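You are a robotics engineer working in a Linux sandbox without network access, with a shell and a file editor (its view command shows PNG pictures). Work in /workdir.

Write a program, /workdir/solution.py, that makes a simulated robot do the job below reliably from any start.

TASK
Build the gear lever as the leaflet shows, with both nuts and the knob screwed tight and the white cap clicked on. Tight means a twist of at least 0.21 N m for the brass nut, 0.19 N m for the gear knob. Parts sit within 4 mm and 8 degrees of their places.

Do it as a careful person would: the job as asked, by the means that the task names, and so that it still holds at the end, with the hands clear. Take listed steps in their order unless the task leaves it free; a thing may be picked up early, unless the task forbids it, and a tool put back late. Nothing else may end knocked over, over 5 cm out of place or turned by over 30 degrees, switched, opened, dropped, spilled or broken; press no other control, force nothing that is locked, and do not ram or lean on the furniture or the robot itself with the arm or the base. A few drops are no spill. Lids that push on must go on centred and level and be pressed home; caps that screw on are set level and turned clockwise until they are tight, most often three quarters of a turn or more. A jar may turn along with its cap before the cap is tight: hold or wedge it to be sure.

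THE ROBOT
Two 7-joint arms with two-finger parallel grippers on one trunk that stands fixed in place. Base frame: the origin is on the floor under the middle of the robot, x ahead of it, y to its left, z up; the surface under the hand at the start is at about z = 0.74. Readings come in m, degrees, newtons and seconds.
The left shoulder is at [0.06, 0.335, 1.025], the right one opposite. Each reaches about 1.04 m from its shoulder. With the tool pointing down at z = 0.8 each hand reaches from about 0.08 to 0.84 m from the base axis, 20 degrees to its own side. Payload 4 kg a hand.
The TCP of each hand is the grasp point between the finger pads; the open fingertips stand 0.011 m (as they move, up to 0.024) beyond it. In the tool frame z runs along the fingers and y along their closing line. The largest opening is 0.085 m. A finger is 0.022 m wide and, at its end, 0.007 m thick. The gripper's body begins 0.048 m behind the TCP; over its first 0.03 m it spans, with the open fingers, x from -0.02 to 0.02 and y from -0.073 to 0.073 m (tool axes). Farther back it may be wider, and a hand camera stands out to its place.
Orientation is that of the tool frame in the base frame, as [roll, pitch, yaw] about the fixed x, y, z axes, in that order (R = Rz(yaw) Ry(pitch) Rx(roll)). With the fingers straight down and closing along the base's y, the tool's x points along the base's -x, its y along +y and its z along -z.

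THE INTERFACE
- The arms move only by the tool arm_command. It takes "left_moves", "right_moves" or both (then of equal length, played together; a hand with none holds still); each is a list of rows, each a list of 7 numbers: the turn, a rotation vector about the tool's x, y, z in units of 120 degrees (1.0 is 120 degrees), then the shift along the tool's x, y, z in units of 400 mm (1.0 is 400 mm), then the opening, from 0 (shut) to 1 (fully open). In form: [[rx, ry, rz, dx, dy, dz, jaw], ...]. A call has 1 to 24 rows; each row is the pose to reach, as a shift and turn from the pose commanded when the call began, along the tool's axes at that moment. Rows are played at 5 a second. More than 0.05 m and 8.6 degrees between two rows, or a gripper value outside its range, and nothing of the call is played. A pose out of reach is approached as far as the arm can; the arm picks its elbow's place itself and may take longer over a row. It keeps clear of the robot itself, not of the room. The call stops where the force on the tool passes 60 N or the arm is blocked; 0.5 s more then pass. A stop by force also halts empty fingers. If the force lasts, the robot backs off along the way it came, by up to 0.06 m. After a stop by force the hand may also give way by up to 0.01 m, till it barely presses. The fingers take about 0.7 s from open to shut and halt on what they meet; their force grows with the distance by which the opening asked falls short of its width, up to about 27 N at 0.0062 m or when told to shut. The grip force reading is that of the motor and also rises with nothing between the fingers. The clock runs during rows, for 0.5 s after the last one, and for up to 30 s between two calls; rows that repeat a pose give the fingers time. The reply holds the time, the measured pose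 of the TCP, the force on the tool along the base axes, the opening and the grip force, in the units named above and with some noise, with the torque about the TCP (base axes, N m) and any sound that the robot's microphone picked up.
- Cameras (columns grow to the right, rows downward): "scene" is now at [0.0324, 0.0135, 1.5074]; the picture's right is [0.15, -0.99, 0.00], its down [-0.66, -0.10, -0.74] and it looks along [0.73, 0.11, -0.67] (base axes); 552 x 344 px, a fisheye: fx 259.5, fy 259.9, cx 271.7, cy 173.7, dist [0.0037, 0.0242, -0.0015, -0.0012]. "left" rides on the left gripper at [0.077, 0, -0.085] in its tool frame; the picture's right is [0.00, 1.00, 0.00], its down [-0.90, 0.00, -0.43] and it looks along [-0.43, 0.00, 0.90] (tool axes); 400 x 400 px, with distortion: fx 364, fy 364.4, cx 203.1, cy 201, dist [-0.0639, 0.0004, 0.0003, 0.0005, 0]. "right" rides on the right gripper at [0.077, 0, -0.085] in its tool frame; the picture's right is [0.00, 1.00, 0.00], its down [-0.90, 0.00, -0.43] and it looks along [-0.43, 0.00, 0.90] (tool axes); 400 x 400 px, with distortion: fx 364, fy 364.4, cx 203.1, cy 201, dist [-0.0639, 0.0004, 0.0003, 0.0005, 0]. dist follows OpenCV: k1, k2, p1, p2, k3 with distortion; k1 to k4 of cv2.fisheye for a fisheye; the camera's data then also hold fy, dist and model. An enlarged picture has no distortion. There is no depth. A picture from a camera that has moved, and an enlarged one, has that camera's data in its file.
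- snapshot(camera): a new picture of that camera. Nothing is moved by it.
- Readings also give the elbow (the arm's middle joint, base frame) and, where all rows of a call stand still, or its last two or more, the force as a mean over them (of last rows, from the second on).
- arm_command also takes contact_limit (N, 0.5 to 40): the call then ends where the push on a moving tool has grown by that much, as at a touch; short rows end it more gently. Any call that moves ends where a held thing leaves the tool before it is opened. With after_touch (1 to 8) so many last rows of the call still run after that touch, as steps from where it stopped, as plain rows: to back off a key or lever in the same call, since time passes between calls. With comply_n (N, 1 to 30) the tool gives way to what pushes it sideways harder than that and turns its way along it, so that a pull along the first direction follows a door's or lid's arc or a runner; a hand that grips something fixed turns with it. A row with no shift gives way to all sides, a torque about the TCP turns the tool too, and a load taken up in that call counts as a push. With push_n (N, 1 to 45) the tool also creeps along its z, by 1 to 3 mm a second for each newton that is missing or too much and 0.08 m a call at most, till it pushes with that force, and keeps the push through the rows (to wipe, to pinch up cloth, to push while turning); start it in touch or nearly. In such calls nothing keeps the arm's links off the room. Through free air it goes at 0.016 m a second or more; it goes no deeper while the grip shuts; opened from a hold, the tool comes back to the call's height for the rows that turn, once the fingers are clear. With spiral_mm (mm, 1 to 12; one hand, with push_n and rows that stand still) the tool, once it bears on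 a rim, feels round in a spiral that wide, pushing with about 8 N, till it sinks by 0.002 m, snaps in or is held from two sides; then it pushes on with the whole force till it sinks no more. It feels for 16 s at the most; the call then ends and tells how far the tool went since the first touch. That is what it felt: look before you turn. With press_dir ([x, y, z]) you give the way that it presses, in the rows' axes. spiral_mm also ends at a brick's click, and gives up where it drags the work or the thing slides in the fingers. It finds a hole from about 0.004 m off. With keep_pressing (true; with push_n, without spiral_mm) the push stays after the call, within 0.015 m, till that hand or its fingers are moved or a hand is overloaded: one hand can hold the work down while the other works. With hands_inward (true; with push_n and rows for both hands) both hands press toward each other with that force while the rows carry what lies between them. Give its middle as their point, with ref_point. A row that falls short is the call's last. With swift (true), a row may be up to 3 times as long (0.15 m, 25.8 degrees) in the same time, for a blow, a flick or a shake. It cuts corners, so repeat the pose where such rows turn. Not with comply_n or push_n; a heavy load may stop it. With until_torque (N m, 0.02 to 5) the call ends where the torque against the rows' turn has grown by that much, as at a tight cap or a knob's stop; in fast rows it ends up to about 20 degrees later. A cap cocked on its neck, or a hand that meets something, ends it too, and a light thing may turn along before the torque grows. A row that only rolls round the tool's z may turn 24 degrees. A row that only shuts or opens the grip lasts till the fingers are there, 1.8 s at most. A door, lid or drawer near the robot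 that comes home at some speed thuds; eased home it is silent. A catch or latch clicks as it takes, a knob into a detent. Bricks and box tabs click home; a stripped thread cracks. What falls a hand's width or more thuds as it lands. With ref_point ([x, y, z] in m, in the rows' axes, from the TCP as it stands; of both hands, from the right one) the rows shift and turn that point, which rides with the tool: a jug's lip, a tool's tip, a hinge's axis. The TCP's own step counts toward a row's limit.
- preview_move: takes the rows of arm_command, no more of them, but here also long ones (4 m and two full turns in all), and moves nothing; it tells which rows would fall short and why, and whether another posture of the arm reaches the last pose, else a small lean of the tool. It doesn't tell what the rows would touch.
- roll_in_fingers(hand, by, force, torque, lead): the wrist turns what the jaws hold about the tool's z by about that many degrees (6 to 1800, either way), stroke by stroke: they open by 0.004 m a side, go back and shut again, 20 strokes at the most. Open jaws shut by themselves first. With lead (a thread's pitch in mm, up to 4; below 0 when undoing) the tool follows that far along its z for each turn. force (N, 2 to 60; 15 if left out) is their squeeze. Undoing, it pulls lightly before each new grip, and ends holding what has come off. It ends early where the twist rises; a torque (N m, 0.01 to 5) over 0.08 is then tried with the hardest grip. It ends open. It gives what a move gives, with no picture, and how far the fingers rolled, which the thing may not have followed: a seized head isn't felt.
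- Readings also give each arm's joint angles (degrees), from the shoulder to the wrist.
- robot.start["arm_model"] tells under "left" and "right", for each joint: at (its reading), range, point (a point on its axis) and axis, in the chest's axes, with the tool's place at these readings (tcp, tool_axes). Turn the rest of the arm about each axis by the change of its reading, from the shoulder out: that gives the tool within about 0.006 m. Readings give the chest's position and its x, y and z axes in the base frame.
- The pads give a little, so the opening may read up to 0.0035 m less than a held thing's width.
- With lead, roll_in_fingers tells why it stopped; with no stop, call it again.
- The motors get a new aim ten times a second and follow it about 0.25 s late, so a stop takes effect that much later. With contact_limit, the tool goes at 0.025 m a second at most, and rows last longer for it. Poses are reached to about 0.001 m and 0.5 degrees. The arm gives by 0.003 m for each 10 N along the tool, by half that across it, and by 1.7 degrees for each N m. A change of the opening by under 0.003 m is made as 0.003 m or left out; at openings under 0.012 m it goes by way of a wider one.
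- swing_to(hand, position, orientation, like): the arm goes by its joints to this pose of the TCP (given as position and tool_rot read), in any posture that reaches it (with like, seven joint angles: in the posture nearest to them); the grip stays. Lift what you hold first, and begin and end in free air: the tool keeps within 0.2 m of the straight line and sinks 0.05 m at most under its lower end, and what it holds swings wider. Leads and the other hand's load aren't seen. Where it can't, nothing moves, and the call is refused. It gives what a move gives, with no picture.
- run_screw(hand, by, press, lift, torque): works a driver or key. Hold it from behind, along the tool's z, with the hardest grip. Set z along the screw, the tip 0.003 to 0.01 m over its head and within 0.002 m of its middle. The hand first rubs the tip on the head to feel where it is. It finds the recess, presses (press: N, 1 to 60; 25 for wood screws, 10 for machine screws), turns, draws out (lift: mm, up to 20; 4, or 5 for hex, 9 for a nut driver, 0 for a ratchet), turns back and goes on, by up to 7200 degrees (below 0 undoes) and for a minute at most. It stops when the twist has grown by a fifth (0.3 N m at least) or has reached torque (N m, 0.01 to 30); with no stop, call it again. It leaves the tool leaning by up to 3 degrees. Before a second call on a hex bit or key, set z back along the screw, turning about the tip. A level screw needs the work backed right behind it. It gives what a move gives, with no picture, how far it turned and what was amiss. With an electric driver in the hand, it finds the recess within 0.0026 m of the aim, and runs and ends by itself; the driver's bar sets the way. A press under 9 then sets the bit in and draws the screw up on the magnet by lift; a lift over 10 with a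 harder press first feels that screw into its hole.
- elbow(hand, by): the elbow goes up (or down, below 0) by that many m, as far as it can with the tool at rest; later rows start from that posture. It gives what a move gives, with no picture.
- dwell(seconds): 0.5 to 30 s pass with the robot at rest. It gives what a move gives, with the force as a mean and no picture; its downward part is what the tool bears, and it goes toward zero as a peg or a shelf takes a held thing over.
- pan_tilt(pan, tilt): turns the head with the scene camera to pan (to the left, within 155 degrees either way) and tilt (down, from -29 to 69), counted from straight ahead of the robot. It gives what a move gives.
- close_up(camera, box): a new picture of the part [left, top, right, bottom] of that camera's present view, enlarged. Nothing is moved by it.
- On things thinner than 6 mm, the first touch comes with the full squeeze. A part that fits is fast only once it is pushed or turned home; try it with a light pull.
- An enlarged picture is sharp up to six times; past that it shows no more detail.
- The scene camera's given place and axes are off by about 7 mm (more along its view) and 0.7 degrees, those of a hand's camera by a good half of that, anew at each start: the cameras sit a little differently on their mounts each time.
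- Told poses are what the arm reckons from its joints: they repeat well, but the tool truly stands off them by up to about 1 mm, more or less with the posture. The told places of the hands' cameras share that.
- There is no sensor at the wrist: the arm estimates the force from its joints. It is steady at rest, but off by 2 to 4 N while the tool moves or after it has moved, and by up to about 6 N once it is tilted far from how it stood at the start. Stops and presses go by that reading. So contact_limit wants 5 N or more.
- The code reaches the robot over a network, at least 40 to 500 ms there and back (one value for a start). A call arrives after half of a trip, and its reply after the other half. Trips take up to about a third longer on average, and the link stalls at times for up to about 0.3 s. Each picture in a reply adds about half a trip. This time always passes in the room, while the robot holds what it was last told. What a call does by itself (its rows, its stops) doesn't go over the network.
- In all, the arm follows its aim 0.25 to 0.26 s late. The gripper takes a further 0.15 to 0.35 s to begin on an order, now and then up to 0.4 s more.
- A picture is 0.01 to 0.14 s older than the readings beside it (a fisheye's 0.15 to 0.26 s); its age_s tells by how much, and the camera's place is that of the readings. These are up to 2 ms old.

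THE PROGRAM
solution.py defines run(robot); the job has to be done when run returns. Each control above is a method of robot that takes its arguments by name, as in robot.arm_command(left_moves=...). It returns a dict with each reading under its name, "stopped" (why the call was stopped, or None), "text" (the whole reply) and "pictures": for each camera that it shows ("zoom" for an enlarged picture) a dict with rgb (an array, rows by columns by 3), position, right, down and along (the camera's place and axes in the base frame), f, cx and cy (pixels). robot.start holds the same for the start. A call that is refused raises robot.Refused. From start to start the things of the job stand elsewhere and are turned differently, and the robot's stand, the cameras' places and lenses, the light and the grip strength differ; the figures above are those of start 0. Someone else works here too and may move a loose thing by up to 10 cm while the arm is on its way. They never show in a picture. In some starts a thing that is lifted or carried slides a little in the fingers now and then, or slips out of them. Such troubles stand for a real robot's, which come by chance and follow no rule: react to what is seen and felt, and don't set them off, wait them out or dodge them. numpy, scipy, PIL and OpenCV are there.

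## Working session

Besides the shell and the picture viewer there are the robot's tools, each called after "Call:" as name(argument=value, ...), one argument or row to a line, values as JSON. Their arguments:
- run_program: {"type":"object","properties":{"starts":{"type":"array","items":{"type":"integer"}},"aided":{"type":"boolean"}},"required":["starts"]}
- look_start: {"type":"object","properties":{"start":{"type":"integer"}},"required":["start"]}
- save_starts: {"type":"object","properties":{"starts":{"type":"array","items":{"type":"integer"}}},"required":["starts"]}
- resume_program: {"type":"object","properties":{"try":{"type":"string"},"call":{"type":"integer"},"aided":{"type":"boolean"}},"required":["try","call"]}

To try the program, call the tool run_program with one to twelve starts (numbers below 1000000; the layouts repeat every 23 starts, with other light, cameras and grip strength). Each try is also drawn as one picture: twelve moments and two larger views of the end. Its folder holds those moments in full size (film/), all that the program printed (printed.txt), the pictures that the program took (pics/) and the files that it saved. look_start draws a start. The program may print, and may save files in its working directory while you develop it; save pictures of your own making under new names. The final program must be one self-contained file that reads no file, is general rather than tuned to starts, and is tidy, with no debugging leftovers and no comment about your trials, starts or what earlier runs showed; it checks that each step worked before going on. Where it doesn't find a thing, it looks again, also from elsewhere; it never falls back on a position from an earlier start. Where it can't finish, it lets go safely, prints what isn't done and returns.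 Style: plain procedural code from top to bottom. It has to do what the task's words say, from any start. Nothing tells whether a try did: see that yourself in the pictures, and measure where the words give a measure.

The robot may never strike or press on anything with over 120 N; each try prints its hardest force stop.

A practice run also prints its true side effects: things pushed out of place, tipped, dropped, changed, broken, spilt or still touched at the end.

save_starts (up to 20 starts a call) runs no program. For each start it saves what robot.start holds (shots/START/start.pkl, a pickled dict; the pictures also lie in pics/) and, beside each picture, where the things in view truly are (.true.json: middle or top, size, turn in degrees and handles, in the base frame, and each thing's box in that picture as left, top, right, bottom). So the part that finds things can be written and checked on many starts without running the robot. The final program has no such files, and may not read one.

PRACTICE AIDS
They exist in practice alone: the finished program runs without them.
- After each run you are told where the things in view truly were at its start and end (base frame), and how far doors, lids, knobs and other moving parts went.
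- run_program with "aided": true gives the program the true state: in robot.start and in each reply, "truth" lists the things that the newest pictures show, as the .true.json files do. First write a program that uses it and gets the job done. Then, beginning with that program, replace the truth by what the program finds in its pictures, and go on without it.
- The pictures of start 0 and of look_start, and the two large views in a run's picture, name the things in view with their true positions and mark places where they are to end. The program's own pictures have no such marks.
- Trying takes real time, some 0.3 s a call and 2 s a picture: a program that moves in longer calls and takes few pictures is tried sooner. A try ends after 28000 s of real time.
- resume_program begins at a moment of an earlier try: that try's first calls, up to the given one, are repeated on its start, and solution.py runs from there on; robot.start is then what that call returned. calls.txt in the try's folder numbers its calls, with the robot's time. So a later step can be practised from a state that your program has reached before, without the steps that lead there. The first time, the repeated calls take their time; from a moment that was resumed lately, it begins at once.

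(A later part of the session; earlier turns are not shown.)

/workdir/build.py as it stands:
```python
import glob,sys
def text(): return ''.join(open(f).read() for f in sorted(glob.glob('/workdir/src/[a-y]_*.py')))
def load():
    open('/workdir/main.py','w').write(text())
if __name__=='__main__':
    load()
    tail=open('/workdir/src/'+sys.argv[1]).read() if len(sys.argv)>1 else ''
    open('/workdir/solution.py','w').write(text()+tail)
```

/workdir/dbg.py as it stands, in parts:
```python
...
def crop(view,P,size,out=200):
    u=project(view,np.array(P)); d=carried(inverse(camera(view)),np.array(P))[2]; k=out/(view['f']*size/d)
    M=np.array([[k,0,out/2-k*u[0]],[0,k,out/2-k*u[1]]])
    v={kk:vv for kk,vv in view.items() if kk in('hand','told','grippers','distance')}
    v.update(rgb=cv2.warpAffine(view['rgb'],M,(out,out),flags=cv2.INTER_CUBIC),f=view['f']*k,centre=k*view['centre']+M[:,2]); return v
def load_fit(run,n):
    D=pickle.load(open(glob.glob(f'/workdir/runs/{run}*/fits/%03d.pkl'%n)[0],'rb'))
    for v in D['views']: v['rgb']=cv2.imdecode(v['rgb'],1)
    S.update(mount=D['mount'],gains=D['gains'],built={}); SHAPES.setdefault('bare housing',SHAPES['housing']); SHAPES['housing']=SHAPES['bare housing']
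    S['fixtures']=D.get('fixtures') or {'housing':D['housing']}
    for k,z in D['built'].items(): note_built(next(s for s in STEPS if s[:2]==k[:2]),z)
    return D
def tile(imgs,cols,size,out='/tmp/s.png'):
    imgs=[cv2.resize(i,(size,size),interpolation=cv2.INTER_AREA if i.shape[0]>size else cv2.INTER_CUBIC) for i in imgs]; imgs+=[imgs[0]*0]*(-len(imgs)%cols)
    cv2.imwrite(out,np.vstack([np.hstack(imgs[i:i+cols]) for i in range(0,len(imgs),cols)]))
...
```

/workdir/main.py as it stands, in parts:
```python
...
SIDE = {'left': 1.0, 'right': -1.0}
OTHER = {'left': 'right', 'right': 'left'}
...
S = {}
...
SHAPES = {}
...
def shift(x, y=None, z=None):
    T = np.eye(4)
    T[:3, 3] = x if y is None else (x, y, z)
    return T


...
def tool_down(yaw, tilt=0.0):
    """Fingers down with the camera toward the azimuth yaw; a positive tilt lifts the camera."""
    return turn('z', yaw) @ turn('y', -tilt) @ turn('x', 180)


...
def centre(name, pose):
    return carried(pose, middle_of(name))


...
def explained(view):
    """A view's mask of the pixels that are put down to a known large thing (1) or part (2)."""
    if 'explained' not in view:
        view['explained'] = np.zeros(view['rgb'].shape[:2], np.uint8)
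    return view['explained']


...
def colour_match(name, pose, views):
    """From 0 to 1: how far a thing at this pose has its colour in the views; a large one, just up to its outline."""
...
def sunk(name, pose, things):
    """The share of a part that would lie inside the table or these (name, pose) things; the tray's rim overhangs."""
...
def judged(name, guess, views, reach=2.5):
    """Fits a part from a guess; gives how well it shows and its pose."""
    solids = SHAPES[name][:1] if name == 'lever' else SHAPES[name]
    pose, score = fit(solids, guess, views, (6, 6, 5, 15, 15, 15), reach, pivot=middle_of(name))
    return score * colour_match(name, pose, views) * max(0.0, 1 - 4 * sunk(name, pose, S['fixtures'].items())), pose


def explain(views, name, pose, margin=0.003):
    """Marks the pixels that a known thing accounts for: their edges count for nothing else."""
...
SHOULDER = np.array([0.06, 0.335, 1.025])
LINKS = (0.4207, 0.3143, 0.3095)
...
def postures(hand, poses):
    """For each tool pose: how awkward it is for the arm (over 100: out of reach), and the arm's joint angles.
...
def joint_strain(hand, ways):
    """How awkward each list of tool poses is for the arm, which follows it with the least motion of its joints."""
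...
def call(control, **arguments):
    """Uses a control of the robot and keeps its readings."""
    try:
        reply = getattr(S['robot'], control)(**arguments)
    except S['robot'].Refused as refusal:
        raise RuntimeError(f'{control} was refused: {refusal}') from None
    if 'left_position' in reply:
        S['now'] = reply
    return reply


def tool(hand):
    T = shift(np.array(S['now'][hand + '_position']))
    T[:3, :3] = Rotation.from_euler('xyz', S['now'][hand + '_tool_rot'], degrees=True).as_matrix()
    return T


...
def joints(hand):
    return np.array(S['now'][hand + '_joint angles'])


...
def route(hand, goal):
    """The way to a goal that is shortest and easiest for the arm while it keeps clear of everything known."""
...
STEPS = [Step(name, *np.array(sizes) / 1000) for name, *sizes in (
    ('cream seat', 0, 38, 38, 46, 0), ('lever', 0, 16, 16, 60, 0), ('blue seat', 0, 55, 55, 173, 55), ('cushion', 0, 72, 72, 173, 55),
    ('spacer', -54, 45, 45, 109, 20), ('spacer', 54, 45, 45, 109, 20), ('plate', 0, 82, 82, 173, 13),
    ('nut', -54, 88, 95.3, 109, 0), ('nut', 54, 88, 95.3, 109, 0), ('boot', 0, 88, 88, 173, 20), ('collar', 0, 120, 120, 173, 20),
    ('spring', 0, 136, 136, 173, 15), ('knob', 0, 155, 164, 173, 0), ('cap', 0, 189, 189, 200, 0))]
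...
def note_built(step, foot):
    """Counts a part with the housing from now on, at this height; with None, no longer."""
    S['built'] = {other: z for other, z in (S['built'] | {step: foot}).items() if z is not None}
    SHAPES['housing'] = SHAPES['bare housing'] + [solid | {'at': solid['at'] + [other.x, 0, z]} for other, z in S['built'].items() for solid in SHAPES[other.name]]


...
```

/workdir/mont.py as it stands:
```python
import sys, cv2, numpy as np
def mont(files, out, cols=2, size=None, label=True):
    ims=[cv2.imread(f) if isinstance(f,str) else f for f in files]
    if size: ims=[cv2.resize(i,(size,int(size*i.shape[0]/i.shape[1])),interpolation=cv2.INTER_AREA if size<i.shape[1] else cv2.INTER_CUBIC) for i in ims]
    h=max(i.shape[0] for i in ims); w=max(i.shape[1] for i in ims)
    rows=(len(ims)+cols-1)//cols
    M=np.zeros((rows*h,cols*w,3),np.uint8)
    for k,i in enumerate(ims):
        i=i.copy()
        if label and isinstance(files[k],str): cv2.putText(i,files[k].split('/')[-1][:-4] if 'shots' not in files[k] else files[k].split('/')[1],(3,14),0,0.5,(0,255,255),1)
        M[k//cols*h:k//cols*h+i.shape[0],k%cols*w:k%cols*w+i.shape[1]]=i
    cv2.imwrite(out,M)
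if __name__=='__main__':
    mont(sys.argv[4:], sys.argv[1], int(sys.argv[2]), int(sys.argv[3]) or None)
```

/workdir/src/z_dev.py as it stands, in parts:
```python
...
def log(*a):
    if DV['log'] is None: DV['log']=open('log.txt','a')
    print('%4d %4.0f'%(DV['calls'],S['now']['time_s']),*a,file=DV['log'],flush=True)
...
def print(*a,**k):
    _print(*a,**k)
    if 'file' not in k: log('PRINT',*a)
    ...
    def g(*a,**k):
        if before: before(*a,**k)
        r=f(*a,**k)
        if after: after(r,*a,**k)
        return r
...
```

```bash
cd /workdir; sed -n '/STEP 5 spacer/,$p' runs/023_start8/log.txt | grep -v "elbow\|feel" | sed 's/(array.*//; s/  */ /g' | cut -c1-330 | head -24
```

```text
 293 505 STEP 5 spacer cpu 172
 299 515 fit73 refind spacer 0.18 3 views at [855 448 753] moved [-5 5 -14] err[218.1 23.0 5.0] tilt 58.7/90
 308 536 fit74 refind spacer 0.16 6 views at [862 442 761] moved [7 -6 8] err[225.5 16.7 13.4] tilt 9.7/90
 308 536 search
 352 576 stock ['housing', 'first board', 'second board', 'tray', 'leaflet', 'shirts'] [('collar', '[736 -149 760]'), ('plate', '[707 173 764]'), ('knob', '[696 -257 770]'), ('boot', '[616 -234 767]'), ('nut', '[657 -331 758]'), ('cap', '[758 -327 756]'), ('nut', '[678 -124 753]'), ('spacer', '[847 442 766]'), ('spacer', '[556 4
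 361 622 fit75 refind spacer 0.22 3 views at [868 443 762] moved [22 1 -5] err[231.4 17.6 13.6] tilt 64.1/90
 369 642 fit76 refind spacer 0.18 6 views at [868 442 763] moved [-0 -0 2] err[231.1 17.2 15.4] tilt 70.2/90
 376 655 fit77 refind spacer 0.24 3 views at [551 441 760] moved [-5 -1 -10] err[-86.5 16.3 12.0] tilt 89.2/90
 386 686 fit78 refind spacer 0.20 6 views at [551 441 760] moved [0 0 0] err[-86.3 16.3 12.0] tilt 89.8/90
 386 686 search
 427 719 stock ['housing', 'first board', 'second board', 'tray', 'shirts'] [('plate', '[708 173 763]'), ('knob', '[697 -257 770]'), ('boot', '[616 -234 767]'), ('nut', '[657 -331 758]'), ('nut', '[673 -126 757]'), ('cap', '[631 413 754]'), ('spacer', '[681 441 759]'), ('spacer', '[712 266 756]'), ('spacer', '[650 441 767]'), ('
 436 766 fit79 refind spacer 0.23 3 views at [681 448 752] moved [-0 7 -6] err[43.7 23.0 4.4] tilt 74.3/90
 443 778 fit80 refind spacer 0.20 6 views at [684 452 747] moved [3 4 -5] err[46.6 27.2 -1.1] tilt 71.6/90
 451 797 fit81 refind spacer 0.19 3 views at [709 264 757] moved [-3 -1 0] err[71.9 -160.5 8.5] tilt 86.3/90
 456 811 ARRIVE the left hand fell short of its aim ['reach_for', 'travel', 'look_round', 'close_look', 'locate'] miss [115 166 -16] [ 48. -16. -104.] from [ 46.5 49.6 26.4 111.7 102.4 23.5 140.8] to [ -0.2 32.9 -15.3 145. 159.8 37.8 174.3] goal [681 322 828] [ 0.26 -0.67 -0.69] 
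 -47.78307893, 56.26364808, 159.38109622]]))
 462 839 swing_to left {} [] [500.5 249.9 1039.9] [0.7, -1.7, 1.7]
 464 842 fit82 refind spacer 0.12 6 views at [697 265 768] moved [-12 1 12] err[59.7 -159.9 20.5] tilt 0.0/90
 474 866 fit83 refind spacer 0.70 3 views at [637 424 748] moved [-14 -16 -18] err[-0.2 -0.9 0.2] tilt 89.8/90
 474 866 PRINT Trouble: there is no room to grip the spacer.
 482 884 fit84 refind spacer 0.68 3 views at [636 424 748] moved [-0 -0 -0] err[-0.6 -1.0 0.1] tilt 89.5/90
 482 884 PRINT Trouble: there is no room to grip the spacer.
 488 896 fit85 refind spacer 0.50 3 views at [636 424 748] moved [0 -0 -0] err[-0.6 -1.0 0.1] tilt 89.4/90
 488 896 PRINT Trouble: there is no room to grip the spacer.
```

```bash
cd /workdir; cat src/d_search.py
```

```text
# ---------------------------------------------------------------- finding things

# The colour of each thing, and the share of it that shows this colour at least. Steel mirrors the rest.
COLOURS = {'housing': ('blue', 0.3), 'first board': ('yellow', 0.5), 'second board': ('yellow', 0.5),
           'tray': ('pale', 0.3), 'shirts': ('blue', 0.7), 'leaflet': ('pale', 0.5),
           'blue seat': ('blue', 0.7), 'collar': ('red', 0.7), 'boot': ('black', 0.8), 'knob': ('black', 0.7),
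           'cushion': ('black', 0.7), 'cap': ('pale', 0.7), 'cream seat': ('pale', 0.4), 'lever': ('steel', 0.3),
           'plate': ('warm', 0.5), 'nut': ('warm', 0.7), 'spacer': ('steel', 0.2), 'spring': ('warm', 0.6)}
FIXTURES = ('housing', 'first board', 'second board', 'tray', 'shirts', 'leaflet')
SUPPORTS = FIXTURES[:3]
# Parts whose spin about their axis matters, and parts that go in either way up.
KEYED = ('lever', 'plate')
TWO_WAY = ('cushion', 'spacer', 'spring')


def colour_gains(views):
    """The channel gains that undo a camera's colour cast, from the boards: the yellowest large area."""
    pixels = np.concatenate([cv2.blur(view['rgb'], (8, 8))[::8, ::8].reshape(-1, 3) for view in views]) + 1.0
    ratios = pixels / pixels[:, 1:2]
    ratios = ratios[(ratios[:, 2] < 0.8) & (pixels[:, 1] > 50)]
    if len(ratios) < 100:
        return np.ones(3)
    warmth = np.log(ratios[:, 0] * ratios[:, 2])
    return np.array([1.11, 1.0, 0.6]) / np.median(ratios[np.abs(warmth - np.percentile(warmth, 8)) < 0.04], 0)


def colour_mask(view, colour):
    if 'colours' not in view:
        r, g, b = np.moveaxis(np.log(cv2.blur(view['rgb'], (3, 3)) * np.float32(S['gains'][view['hand']]) + 12), 2, 0)
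        red, blue, light = r - g, b - g, g - np.percentile(g[::4, ::4], 70)
        grey = (np.abs(red) < 0.15) & (blue > -0.24) & (blue < 0.15)
        view['colours'] = {'yellow': (np.abs(red - 0.1) < 0.06) & (np.abs(blue + 0.46) < 0.07), 'blue': blue - red > 0.28,
                           'red': (red > 0.45) & (blue > -0.25), 'black': grey & (light < -0.55), 'steel': grey,
                           'pale': grey & (light > -1.0), 'warm': (blue < -0.2) & (red < 0.55)}
    return view['colours'][colour]


def flesh(name):
    """Some points spread through a thing, where its colour is to be seen."""
    if ('flesh', name) not in S:
        solids = SHAPES[name][:1]
        skin = skin_of(solids)
        points = np.random.default_rng(0).uniform(skin.min(0), skin.max(0), (2000, 3))
        S['flesh', name] = points[depth(solids, points) < -0.0003][:40]
    return S['flesh', name]


def colour_share(colour, points, views):
    """How many of these points have the colour in the views, as a share of those that show."""
    seen = [np.zeros(0)]
    for view in views:
        pixels = project(view, points)
        column, row = pixels[in_picture(view, pixels) & ~behind_grippers(view, points)].astype(int).T
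        seen.append(colour_mask(view, colour)[row, column] & (explained(view)[row, column] < 2))
    seen = np.concatenate(seen)
    return seen.sum() / max(len(seen), 5)


def colour_match(name, pose, views):
    """From 0 to 1: how far a thing at this pose has its colour in the views; a large one, just up to its outline."""
    colour, share = COLOURS[name]
    if name not in FIXTURES:
        return min(1.0, colour_share(colour, carried(pose, flesh(name)), views) / share)
    edges = SHAPES[name][0]['edges']
    point, _, _, outward = np.moveaxis(edges[edges[:, 2, 2] > 0.5], 1, 0)
    inside, outside = (colour_share(colour, carried(pose, point + way * outward), views) for way in (-0.012, 0.02))
    return max(0.0, inside - outside)


def silhouette(view, colour):
    """A view that shows only the large areas of one colour."""
    mask = cv2.morphologyEx(cv2.medianBlur(colour_mask(view, colour) * np.uint8(60), 7), cv2.MORPH_OPEN, np.ones((15, 15)))
    return {key: view[key] for key in ('hand', 'f', 'centre', 'told', 'grippers', 'distance')} | {'rgb': np.dstack([mask] * 3)}


def edge_maps(view, slack):
    """The picture in cells of slack (m): how strong an edge runs near each cell, for eight directions."""
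    if ('maps', slack) not in view:
        gx, gy = gradients(view)
        xx, yy, xy = (gx * gx).sum(2), (gy * gy).sum(2), (gx * gy).sum(2)
        strength, angle = (xx + yy) / (xx + yy + 0.03 ** 2), np.arctan2(2 * xy, xx - yy)
        strength *= explained(view) == 0
        cell = max(1, round(0.6 * slack * view['f'] / view['distance']))
        brush = np.ones((2 * cell + 1,) * 2, np.uint8)
        maps = np.array([cv2.dilate(strength * np.maximum(0, np.cos(angle - k * np.pi / 4)), brush)[cell // 2::cell, cell // 2::cell]
                         for k in range(8)])
        maps = np.maximum(maps - 0.6 * np.sort(maps, 0)[2], np.float32(0.25) * (explained(view)[cell // 2::cell, cell // 2::cell] == 1))
        view['maps', slack] = cell, np.pad(maps, ((0, 0), (1, 1), (1, 1)))
    return view['maps', slack]


def templates(name, attitudes, sight):
    """For each attitude, 64 contour points and their directions as seen along sight."""
    is_round = name not in FIXTURES and name != 'plate'
    points, runs = [], []
    for T in attitudes:
        x, y, z = sight @ T[:3, :3]
        polar = round(np.degrees(np.arccos(np.clip(z, -1, 1))) / 6) * 6 if is_round else 180 * int(z < 0)
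        if (name, polar) not in S:
            eye = turn('y', polar)[:3, 2] * (0.35 if is_round else 3.0) + middle_of(name)
            point, run, rim = contours(SHAPES[name] if name == 'plate' else SHAPES[name][:1], eye)
            weight = np.cumsum(0.3 + 0.7 * rim)
            chosen = np.searchsorted(weight, (np.arange(64) + 0.5) / 64 * weight[-1])
            S[name, polar] = point[chosen], run[chosen]
        c, s = unit(np.array([x + 1e-9, y])) if is_round else (1, 0)
        axes = T[:3, :3] @ [[c, -s, 0], [s, c, 0], [0, 0, 1]]
        points.append(S[name, polar][0] @ axes.T + T[:3, 3])
        runs.append(S[name, polar][1] @ axes.T)
    return np.array(points), np.array(runs)


def match(name, attitudes, spots, views, slack):
    """How well the thing's contours meet edges, for each of some neighbouring spots and each attitude."""
    total, count = np.zeros((len(spots), len(attitudes)), np.float32), np.full((len(spots), 1), 20)
    middle = spots.mean(0)
    for view in views:
        eye = camera(view)
        shown = (in_picture(view, project(view, spots)) & ~behind_grippers(view, spots)) | (name in FIXTURES)
        if not shown.any():
            continue
        points, runs = templates(name, attitudes, unit(eye[:3, 3] - middle))
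        normal = np.cross(runs, points + middle - eye[:3, 3]) @ eye[:3, :3]
        cell, maps = edge_maps(view, slack)
        height, width = maps.shape[1:]
        layer = (np.round(np.arctan2(normal[..., 1], normal[..., 0]) * 8 / np.pi).astype(np.int32) % 8) * (height * width)
        offsets = np.moveaxis(points @ eye[:3, :3], 2, 0).astype(np.float32)
        scale, (left, top) = np.float32(view['f'] / cell), np.float32((view['centre'] + 0.5) / cell + 1)
        for i, (x, y, z) in zip(np.flatnonzero(shown), carried(inverse(eye), spots[shown]).astype(np.float32)):
            zoom = scale / np.maximum(offsets[2] + z, 0.01)
            column = np.clip((offsets[0] + x) * zoom + left, 0, width - 1).astype(np.int32)
            row = np.clip((offsets[1] + y) * zoom + top, 0, height - 1).astype(np.int32)
            total[i] += maps.take(layer + row * width + column).sum(1)
        count[shown] += 64
    return total / (200 if name in FIXTURES else count)


def resting(name, tilts):
    """The attitudes in which a part may lie with these tilts, each over the origin."""
    attitudes = []
    for tilt in tilts:
        steps = 120 if name == 'lever' and tilt else max(1, round(18 * np.sin(np.radians(tilt)) ** 0.6))
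        turns = [turn('z', a) @ turn('y', tilt) for a in np.arange(steps) * 360 / steps]
        if name == 'plate':
            turns = [turn('z', a) @ turn(axis, tilt) for a in range(0, 360 if tilt else 180, 5) for axis in ('xy' if tilt else 'x')]
        for T in turns:
            T = T @ shift(-middle_of(name))
            foot = carried(T, skin_of(SHAPES[name])[::3])[:, 2].min()
            lifts = (0.0, 0.008) if tilt == 0 else (-0.002,) if name == 'plate' else (-0.005, 0.001)
            attitudes += [shift(0, 0, lift - foot) @ T for lift in lifts]
    return attitudes


def likely_spots(name, spots, views):
    """Those spots round which some view shows enough of the thing's colour and of edges."""
    colour, share = COLOURS[name]
    radius = np.linalg.norm(flesh(name)[:, :2], axis=1).mean() + 0.004
    likely = np.zeros(len(spots), bool)
    for view in views:
        size = (int(2 * radius * view['f'] / view['distance']) + 1,) * 2
        edges = (sum((g * g).sum(2) for g in gradients(view)) > 0.03 ** 2) & (explained(view) == 0)
        good = cv2.blur(colour_mask(view, colour).astype(np.float32), size) > 0.4 * share
        good &= cv2.blur(edges.astype(np.float32), (int(1.3 * size[0]),) * 2) > 0.03
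        pixels = project(view, spots + UP * 0.01)
        seen = in_picture(view, pixels)
        seen[seen] = good[pixels[seen, 1].astype(int), pixels[seen, 0].astype(int)]
        seen[seen] = ~behind_grippers(view, spots[seen])
        likely |= seen
    return spots[likely]


def guesses(name, attitudes, spots, views, slack, many):
    """The best distinct poses of a coarse search over spots and attitudes."""
    if len(spots) == 0:
        return []
    tiles = np.unique((spots[:, :2] - spots[:, :2].min(0)) // (40 * slack), axis=0, return_inverse=True)[1].ravel()
    scores = np.zeros((len(spots), len(attitudes)), np.float32)
    for tile in np.unique(tiles):
        scores[tiles == tile] = match(name, attitudes, spots[tiles == tile], views, slack)
    axes = np.array(attitudes)[:, :3, 0 if name in FIXTURES or name == 'plate' else 2]
    poses = []
    while len(poses) < many and scores.max() > 0.05:
        i, k = np.unravel_index(scores.argmax(), scores.shape)
        poses.append(shift(spots[i]) @ attitudes[k])
        scores[np.ix_(np.linalg.norm(spots - spots[i], axis=1) < 5 * slack, axes @ axes[k] > 0.85)] = 0
    return poses


def find_fixture(names, views):
    """Which of these large things, all of one outline, shows best where nothing is known yet: name, pose, score."""
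    name, spots = names[0], grid((0.4, -0.9), (1.0, 0.9), 0.01)
    for other, pose in S['fixtures'].items():
        spots = spots[depth(SHAPES[other][:1], carried(inverse(pose), spots)) > 0.06]
    if name == 'shirts':
        spots = spots[spots[:, 1] < right_wall() + 0.22]
    tilt = turn('x', 60 if name == 'leaflet' else 0)
    yaws = range(0, 180, 4) if name == 'housing' or 'board' in name else range(-110, -69, 4)
    best = None, 0.0
    for source in (views, [silhouette(view, COLOURS[name][0]) for view in views]):
        for guess in guesses(name, [turn('z', yaw) @ tilt for yaw in yaws], spots, source, 0.007, 5):
            pose, _ = fit(SHAPES[name][:1], guess, source, (30, 30, 0.1, 0.01, 0.01, 10), 10.0, finest=3.0)
            if colour_match(name, pose, views) > 0.2:
                pose, score = fit(SHAPES[name][:None if name == 'housing' else 1], pose, views, (9, 9, 0.1, 0.01, 0.01, 3), 4.0, finest=0.6)
                best = max(best, (pose, score * colour_match(name, pose, views)), key=lambda found: found[1])
    pose, score = best
    if 'board' in name and score:
        choices = [(other, pose @ turn('z', yaw)) for other in names for yaw in range(0, 360, 90)]
        name, pose = max(choices, key=lambda c: fit(SHAPES[c[0]][1:], c[1], views, (3, 3, 0.1, 0.01, 0.01, 1))[1])
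        pose, _ = fit(SHAPES[name], pose, views, (5, 5, 0.1, 0.01, 0.01, 2), 4.0)
    return name, pose, score


def find_fixtures(kinds, views):
    """Finds those of these large things that are not known yet."""
    for kind in kinds:
        names = [name for name in FIXTURES if kind in name and name not in S['fixtures']]
        name, pose, score = find_fixture(names, views) if names else (None, None, 0.0)
        if score > 0.06:
            S['fixtures'][name] = pose


def sunk(name, pose, things):
    """The share of a part that would lie inside the table or these (name, pose) things; the tray's rim overhangs."""
    points = carried(pose, flesh(name))
    inside = points[:, 2] < TABLE - 0.003
    for other, place in things:
        inside |= depth(SHAPES[other], carried(inverse(place), points)) < (-0.012 if other == 'tray' else -0.0015)
    return inside.mean()


def judged(name, guess, views, reach=2.5):
    """Fits a part from a guess; gives how well it shows and its pose."""
    solids = SHAPES[name][:1] if name == 'lever' else SHAPES[name]
    pose, score = fit(solids, guess, views, (6, 6, 5, 15, 15, 15), reach, pivot=middle_of(name))
    return score * colour_match(name, pose, views) * max(0.0, 1 - 4 * sunk(name, pose, S['fixtures'].items())), pose


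def explain(views, name, pose, margin=0.003):
    """Marks the pixels that a known thing accounts for: their edges count for nothing else."""
    for view in views:
        mask, mark = explained(view), 1 if name in FIXTURES else 2
        width = round(margin * view['f'] / view['distance'])
        for solid in SHAPES[name][:1 if name == 'leaflet' else None]:
            pixels = np.clip(project(view, carried(pose, solid['edges'][:, 0] + solid['at'])), -3000, 3000).astype(np.int32)
            hull = cv2.convexHull(pixels)
            cv2.polylines(mask, [hull], True, mark, 2 * width + 1)
            if name not in SUPPORTS or solid is not SHAPES[name][0]:
                cv2.fillConvexPoly(mask, hull, mark)
        view.pop(('maps', 0.002), None)


def candidates(name, spots, views, many):
    """Poses over these spots at which a part may lie."""
    likely, poses = likely_spots(name, spots, views), []
    if name != 'lever':
        poses += guesses(name, resting(name, (0,)), likely, views, 0.002, many)
    elif 'first board' in S['fixtures']:
        socket = S['fixtures']['first board'] @ shift(-0.08, 0.074, 0.01)
        poses += [socket] * int((np.linalg.norm(spots - socket[:3, 3], axis=1) < 0.02).any())
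    tilts = {'lever': (95,), 'plate': (17,), 'spacer': (70, 90), 'spring': (30, 60, 90), 'cushion': (20, 40, 65)}
    return poses + guesses(name, resting(name, tilts.get(name, (20, 40, 65, 90, 115, 135, 155, 180))), likely, views, 0.002, many)


def free_spots(low, high):
    """Spots of the table, the boards and the housing's base between two corners, but not beyond the tray or the shirts."""
    spots = grid(low, high, 0.003)
    for name, pose in S['fixtures'].items():
        near = depth(SHAPES[name][:2 if name == 'leaflet' else 1], carried(inverse(pose), spots + UP * 0.005)) < 0.002
        spots[near, 2] = TABLE + 0.01
        spots = spots[~near | (name in SUPPORTS)]
        if name in ('tray', 'shirts'):
            spots = spots[(pose[1, 3] - spots[:, 1]) * pose[1, 3] > 0]
    return spots


def find_parts(wanted, spots, views):
    """A list of (name, pose) for those of the wanted parts that show. Small ones are sought in what large ones leave."""
    found = []
    for group in (('blue seat', 'collar', 'plate', 'lever'), ('boot', 'knob', 'cushion', 'cream seat'), ('cap', 'nut'), ('spacer',), ('spring',)):
        offers = [(*judged(name, guess, views), name) for name in group if name in wanted
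                  for guess in candidates(name, spots, views, 4 + 4 * wanted.count(name))]
        for score, pose, name in sorted(offers, key=lambda offer: -offer[0]):
            if score > 0.1 and [other for other, _ in found].count(name) < wanted.count(name) and colour_match(name, pose, views) > 0.6:
                found.append((name, pose))
                explain(views, name, pose, 0.0015)
    return found
```

```bash
cd /workdir; ls runs/023_start8/stock*; cat > /tmp/st.py <<'E'
import sys; sys.path.insert(0,'/workdir')
from dbg import *
def load_stock(f):
    D=pickle.load(open(f,'rb'))
    for v in D['views']: v['rgb']=cv2.imdecode(v['rgb'],1)
    S.update(mount=D['mount'],gains=D['gains'],built={},fixtures=D['fixtures']); SHAPES.setdefault('bare housing',SHAPES['housing']); SHAPES['housing']=SHAPES['bare housing']
    for k,z in D['built'].items(): note_built(next(s for s in STEPS if s[:2]==k[:2]),z)
    for name, pose in S['fixtures'].items(): explain(D['views'], name, pose, 0.0015 if 'board' in name else 0.004)
    return D
if __name__=='__main__':
    true=load_fit('023_start8',90)['found'][0]
    I=[]
    for f in sorted(glob.glob('runs/023_start8/stock*.pkl')):
        D=load_stock(f); V=D['views']
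        sc,p=judged('spacer',true,V); print(f,'true judged %.2f'%sc,'colour %.2f'%colour_match('spacer',p,V),'sunk %.2f'%sunk('spacer',p,S['fixtures'].items()),[(n,(centre(n,p)*1000).round(),round(judged(n,p,V)[0],2)) for n,p in D['parts'] if n=='spacer'])
        for v in V[:3]:
            c=crop(v,centre('spacer',true),0.12,260); m=crop(dict(v,rgb=np.dstack([explained(v)]*3)),centre('spacer',true),0.12,260)['rgb']>0
            im=c['rgb'][:,:,::-1].copy(); im[...,2][m[...,0]]//=2; I.append(im)
    tile(I,5,260)
E
python3 /tmp/st.py
```

```text
runs/023_start8/stock352.pkl
runs/023_start8/stock427.pkl
runs/023_start8/stock68.pkl
runs/023_start8/stock352.pkl true judged 0.28 colour 1.00 sunk 0.00 [('spacer', array([847., 442., 766.]), np.float64(0.3)), ('spacer', array([556., 442., 770.]), np.float64(0.23))]
runs/023_start8/stock427.pkl true judged 0.50 colour 1.00 sunk 0.00 [('spacer', array([681., 441., 759.]), np.float64(0.29)), ('spacer', array([712., 266., 756.]), np.float64(0.23)), ('spacer', array([650., 441., 767.]), np.float64(0.27))]
runs/023_start8/stock68.pkl true judged 0.31 colour 1.00 sunk 0.00 [('spacer', array([621., 327., 769.]), np.float64(0.56)), ('spacer', array([860., 443., 767.]), np.float64(0.32))]
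```

View /tmp/s.png

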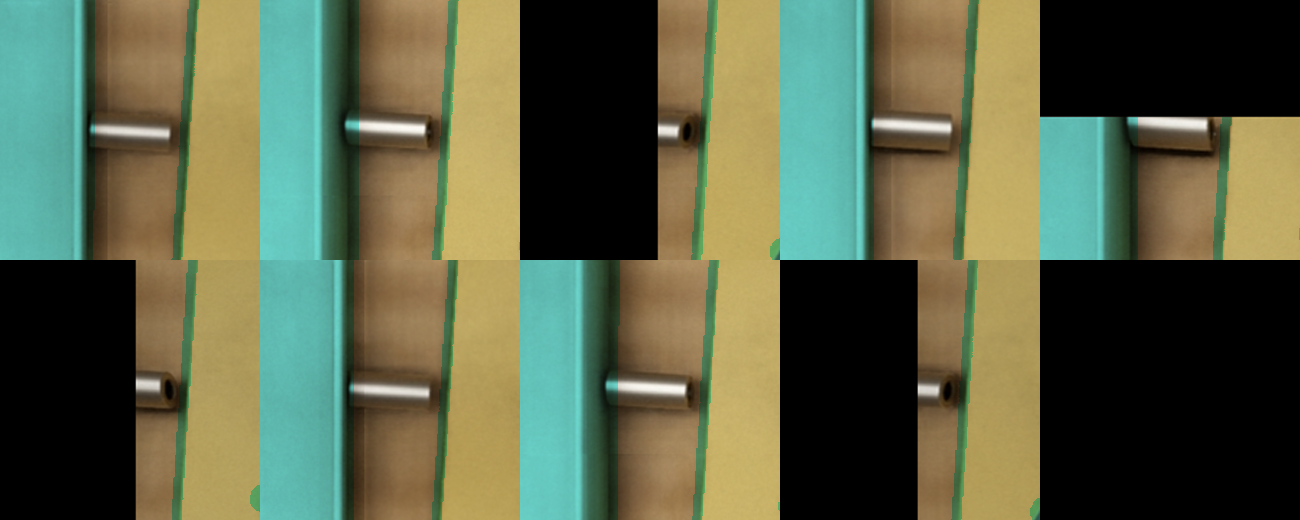

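```bash
cd /workdir; mkdir -p bak/c5 && cp src/*.py bak/c5/; cat > /tmp/fk.py <<'E'
import sys; sys.path.insert(0,'/workdir')
from dbg import *
import re
def fk(hand,q):
    ex,ey,ez=np.eye(3); a=np.radians(np.array(q)*[-1,1,1,1,1,1,1]); p=SHOULDER.copy()
    for L,A,B in zip(LINKS,a[0::2],a[1::2]):
        ex,ey=np.cos(A)*ex+np.sin(A)*ey,np.cos(A)*ey-np.sin(A)*ex
        ex,ez=np.cos(B)*ex-np.sin(B)*ez,np.cos(B)*ez+np.sin(B)*ex; p=p+L*ez
    x=-(np.cos(a[6])*ex+np.sin(a[6])*ey); m=np.array([1,SIDE[hand],1])
    T=np.eye(4); T[:3,0]=x*m; T[:3,2]=ez*m; T[:3,1]=np.cross(T[:3,2],T[:3,0]); T[:3,3]=p*m; return T
def put(hand,q):
    T=fk(hand,q); S.setdefault('now',{}).update({hand+'_position':T[:3,3],hand+'_tool_rot':Rotation.from_matrix(T[:3,:3]).as_euler('xyz',degrees=True),hand+'_joint angles':list(q),hand+'_width':0.085})
def parked(hand): return postures(hand,[shift(0.42,0.03+0.43*SIDE[hand],1.02)@tool_down(20*SIDE[hand])])[1][0]
def cases():
    for f in sorted(glob.glob('/workdir/runs/023_start*/log.txt')):
        txt=open(f).read()
        for m in re.finditer(r"ARRIVE the (\w+) hand fell[^\n]*?\['reach_for', (.*?)\] miss.*?from \[(.*?)\] to \[(.*?)\] goal.*?array\(\[\[(.*?)\]\]",txt,re.S):
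            yield f,m.group(1),m.group(2),np.fromstring(m.group(3),sep=' '),np.fromstring(m.group(4),sep=' '),np.fromstring(m.group(5).replace('\n',''),sep=',')
if __name__=='__main__':
    seen=set()
    for f,hand,why,q0,q1,qg in cases():
        key=(f,tuple((qg/10).round()))
        if key in seen or abs(q0-q1).max()<1: continue
        seen.add(key)
        st=pickle.load(open(f.replace('log.txt','state1.pkl'),'rb')); S.update({k:st[k] for k in('fixtures','parts','held','opening')})
        put(hand,q0); put(OTHER[hand],parked(OTHER[hand])); g=fk(hand,qg)
        r=route(hand,g); w=r if isinstance(r,list) else r[1]
        wr=g[:3,3]-LINKS[2]*g[:3,2]
        print(f[18:-8],hand,why.split(',')[-1 if 'tang' in why else -2][:14],'post %.1f'%postures(hand,[g])[0][0],'strain %.0f'%joint_strain(hand,[w])[0],'rho %.2f'%np.hypot(*wr[:2]),qg.round(),'dev0 %.0f'%abs(q0-postures(hand,[fk(hand,q0)])[1][0]).max())
E
python3 /tmp/fk.py
```

```text
start1 left  'sight_tang' post 1.0 strain 146 rho 0.52 [   5.   63.   -9.  112. -133.   73.  162.] dev0 10
start1 left  'sight_tang' post 1.0 strain 99 rho 0.82 [ -0.  73.  -8.  34. -55.  80.  30.] dev0 351
start1 left  'sight_tang' post 0.3 strain 0 rho 0.40 [ 59.  57.  -9.  67.  68.  70. 151.] dev0 12
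start1 right  'in_place' post 0.0 strain 177 rho 0.69 [-30.  46. -11. 106. -86.  65. 133.] dev0 8
start1 left  'close_look' post 0.0 strain 301 rho 0.58 [  35.   68.   -9.   56.   69.   62. -139.] dev0 5
start1 right  'close_look' post 0.4 strain 72 rho 0.12 [ 41.   9. -48. 131.  23.  68. 130.] dev0 2
start10 left  'sight_tang' post 0.1 strain 80 rho 0.18 [ 63.  51. -10. 121. 105.  76. 134.] dev0 53
start11 left  'in_place' post 0.2 strain 4 rho 0.21 [  67.   52.  -10.  105.   88.   84. -149.] dev0 331
start2 left  'sight_tang' post 0.0 strain 115 rho 0.24 [  59.   59.   -9.  109.  117.   78. -127.] dev0 20
start2 left  'close_look' post 0.5 strain 661 rho 0.16 [  82.   56.  -10.  101.   67.   79. -155.] dev0 8
start2 left  'close_look' post 0.0 strain 14 rho 0.30 [  70.   47.  -11.   75.   45.   89. -129.] dev0 280
start2 right  'close_look' post 0.1 strain 696 rho 0.64 [-12.  55. -10. 105. -61.  64. 146.] dev0 14
start2 right  'travel' post 0.0 strain 294 rho 0.58 [-38.  11. -33. 101.   7.  70. -17.] dev0 10
start2 right  'close_look' post 0.3 strain 0 rho 0.64 [   2.   42.  -12.   84.   12.   50. -151.] dev0 15
start2 left  'close_look' post 0.0 strain 549 rho 0.09 [  81.   47.  -11.  118.   79.   70. -139.] dev0 8
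start2 right  'close_look' post 0.1 strain 640 rho 0.64 [-13.  52. -10. 105. -60.  65. 144.] dev0 17
start2 right  'close_look' post 1.4 strain 372 rho 0.51 [-21.  27. -17. 134. -79.  48. 161.] dev0 38
start2 left  'close_look' post 0.4 strain 661 rho 0.16 [  81.   54.  -10.  101.   67.   80. -153.] dev0 22
start2 left  'close_look' post 0.0 strain 924 rho 0.08 [  86.   40.  -12.  114.   70.   75. -130.] dev0 177
start2 right  'close_look' post 0.0 strain 0 rho 0.04 [  92.   40.  -12.  119.   70.   73. -133.] dev0 25
start2 right  'close_look' post 0.0 strain 594 rho 0.60 [-21.  40. -12. 119. -63.  59. 126.] dev0 26
start2 left  'close_look' post 0.6 strain 748 rho 0.11 [  88.   54.  -10.  107.   67.   78. -157.] dev0 175
start2 right  'close_look' post 0.3 strain 637 rho 0.63 [-12.  54. -10. 107. -58.  65. 150.] dev0 6
start2 right  'close_look' post 0.0 strain 290 rho 0.60 [-21.  38. -13. 117. -65.  58. 119.] dev0 17
start2 right  'close_look' post 0.9 strain 34 rho 0.72 [ 15.  63.  -9.  41. -25. 110. 125.] dev0 5
start2 right  'close_look' post 1.2 strain 260 rho 0.42 [  69.   63.   -9.   40.   38.  114. -131.] dev0 208
start4 right  'in_place' post 0.1 strain 210 rho 0.68 [-24.  53. -10. 106. -83.  68. 146.] dev0 15
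start4 left  'sight_tang' post 0.0 strain 0 rho 0.62 [  -2.   35.  -13.   91.  -37.   49. -122.] dev0 3
start4 left  'sight_tang' post 0.9 strain 248 rho 0.48 [  -5.   40.  -12.  133. -132.   58.  160.] dev0 69
start4 left  'sight_tang' post 0.0 strain 1 rho 0.78 [ -7.  59.  -9.  61. -54.  76.  71.] dev0 25
start4 right  'in_place' post 0.1 strain 248 rho 0.69 [-24.  57.  -9. 103. -87.  66. 145.] dev0 40
start7 left  'sight_tang' post 0.1 strain 401 rho 0.25 [ 53.  39. -13. 117. 110.  48. 124.] dev0 110
start7 right  'in_place' post 0.2 strain 256 rho 0.66 [-35.  48. -11. 117. -82.  68. 149.] dev0 38
start8 right  'sight_tang' post 0.3 strain 100 rho 0.52 [  -5.   58.   -9.  125. -128.   72.  147.] dev0 13
start8 right  'sight_tang' post 0.0 strain 3 rho 0.38 [ 53.  45. -11.  79.  57.  58.  20.] dev0 25
start8 left  'close_look' post 0.8 strain 393 rho 0.80 [-25.  56. -10.  78. -48.  56. 159.] dev0 37
```

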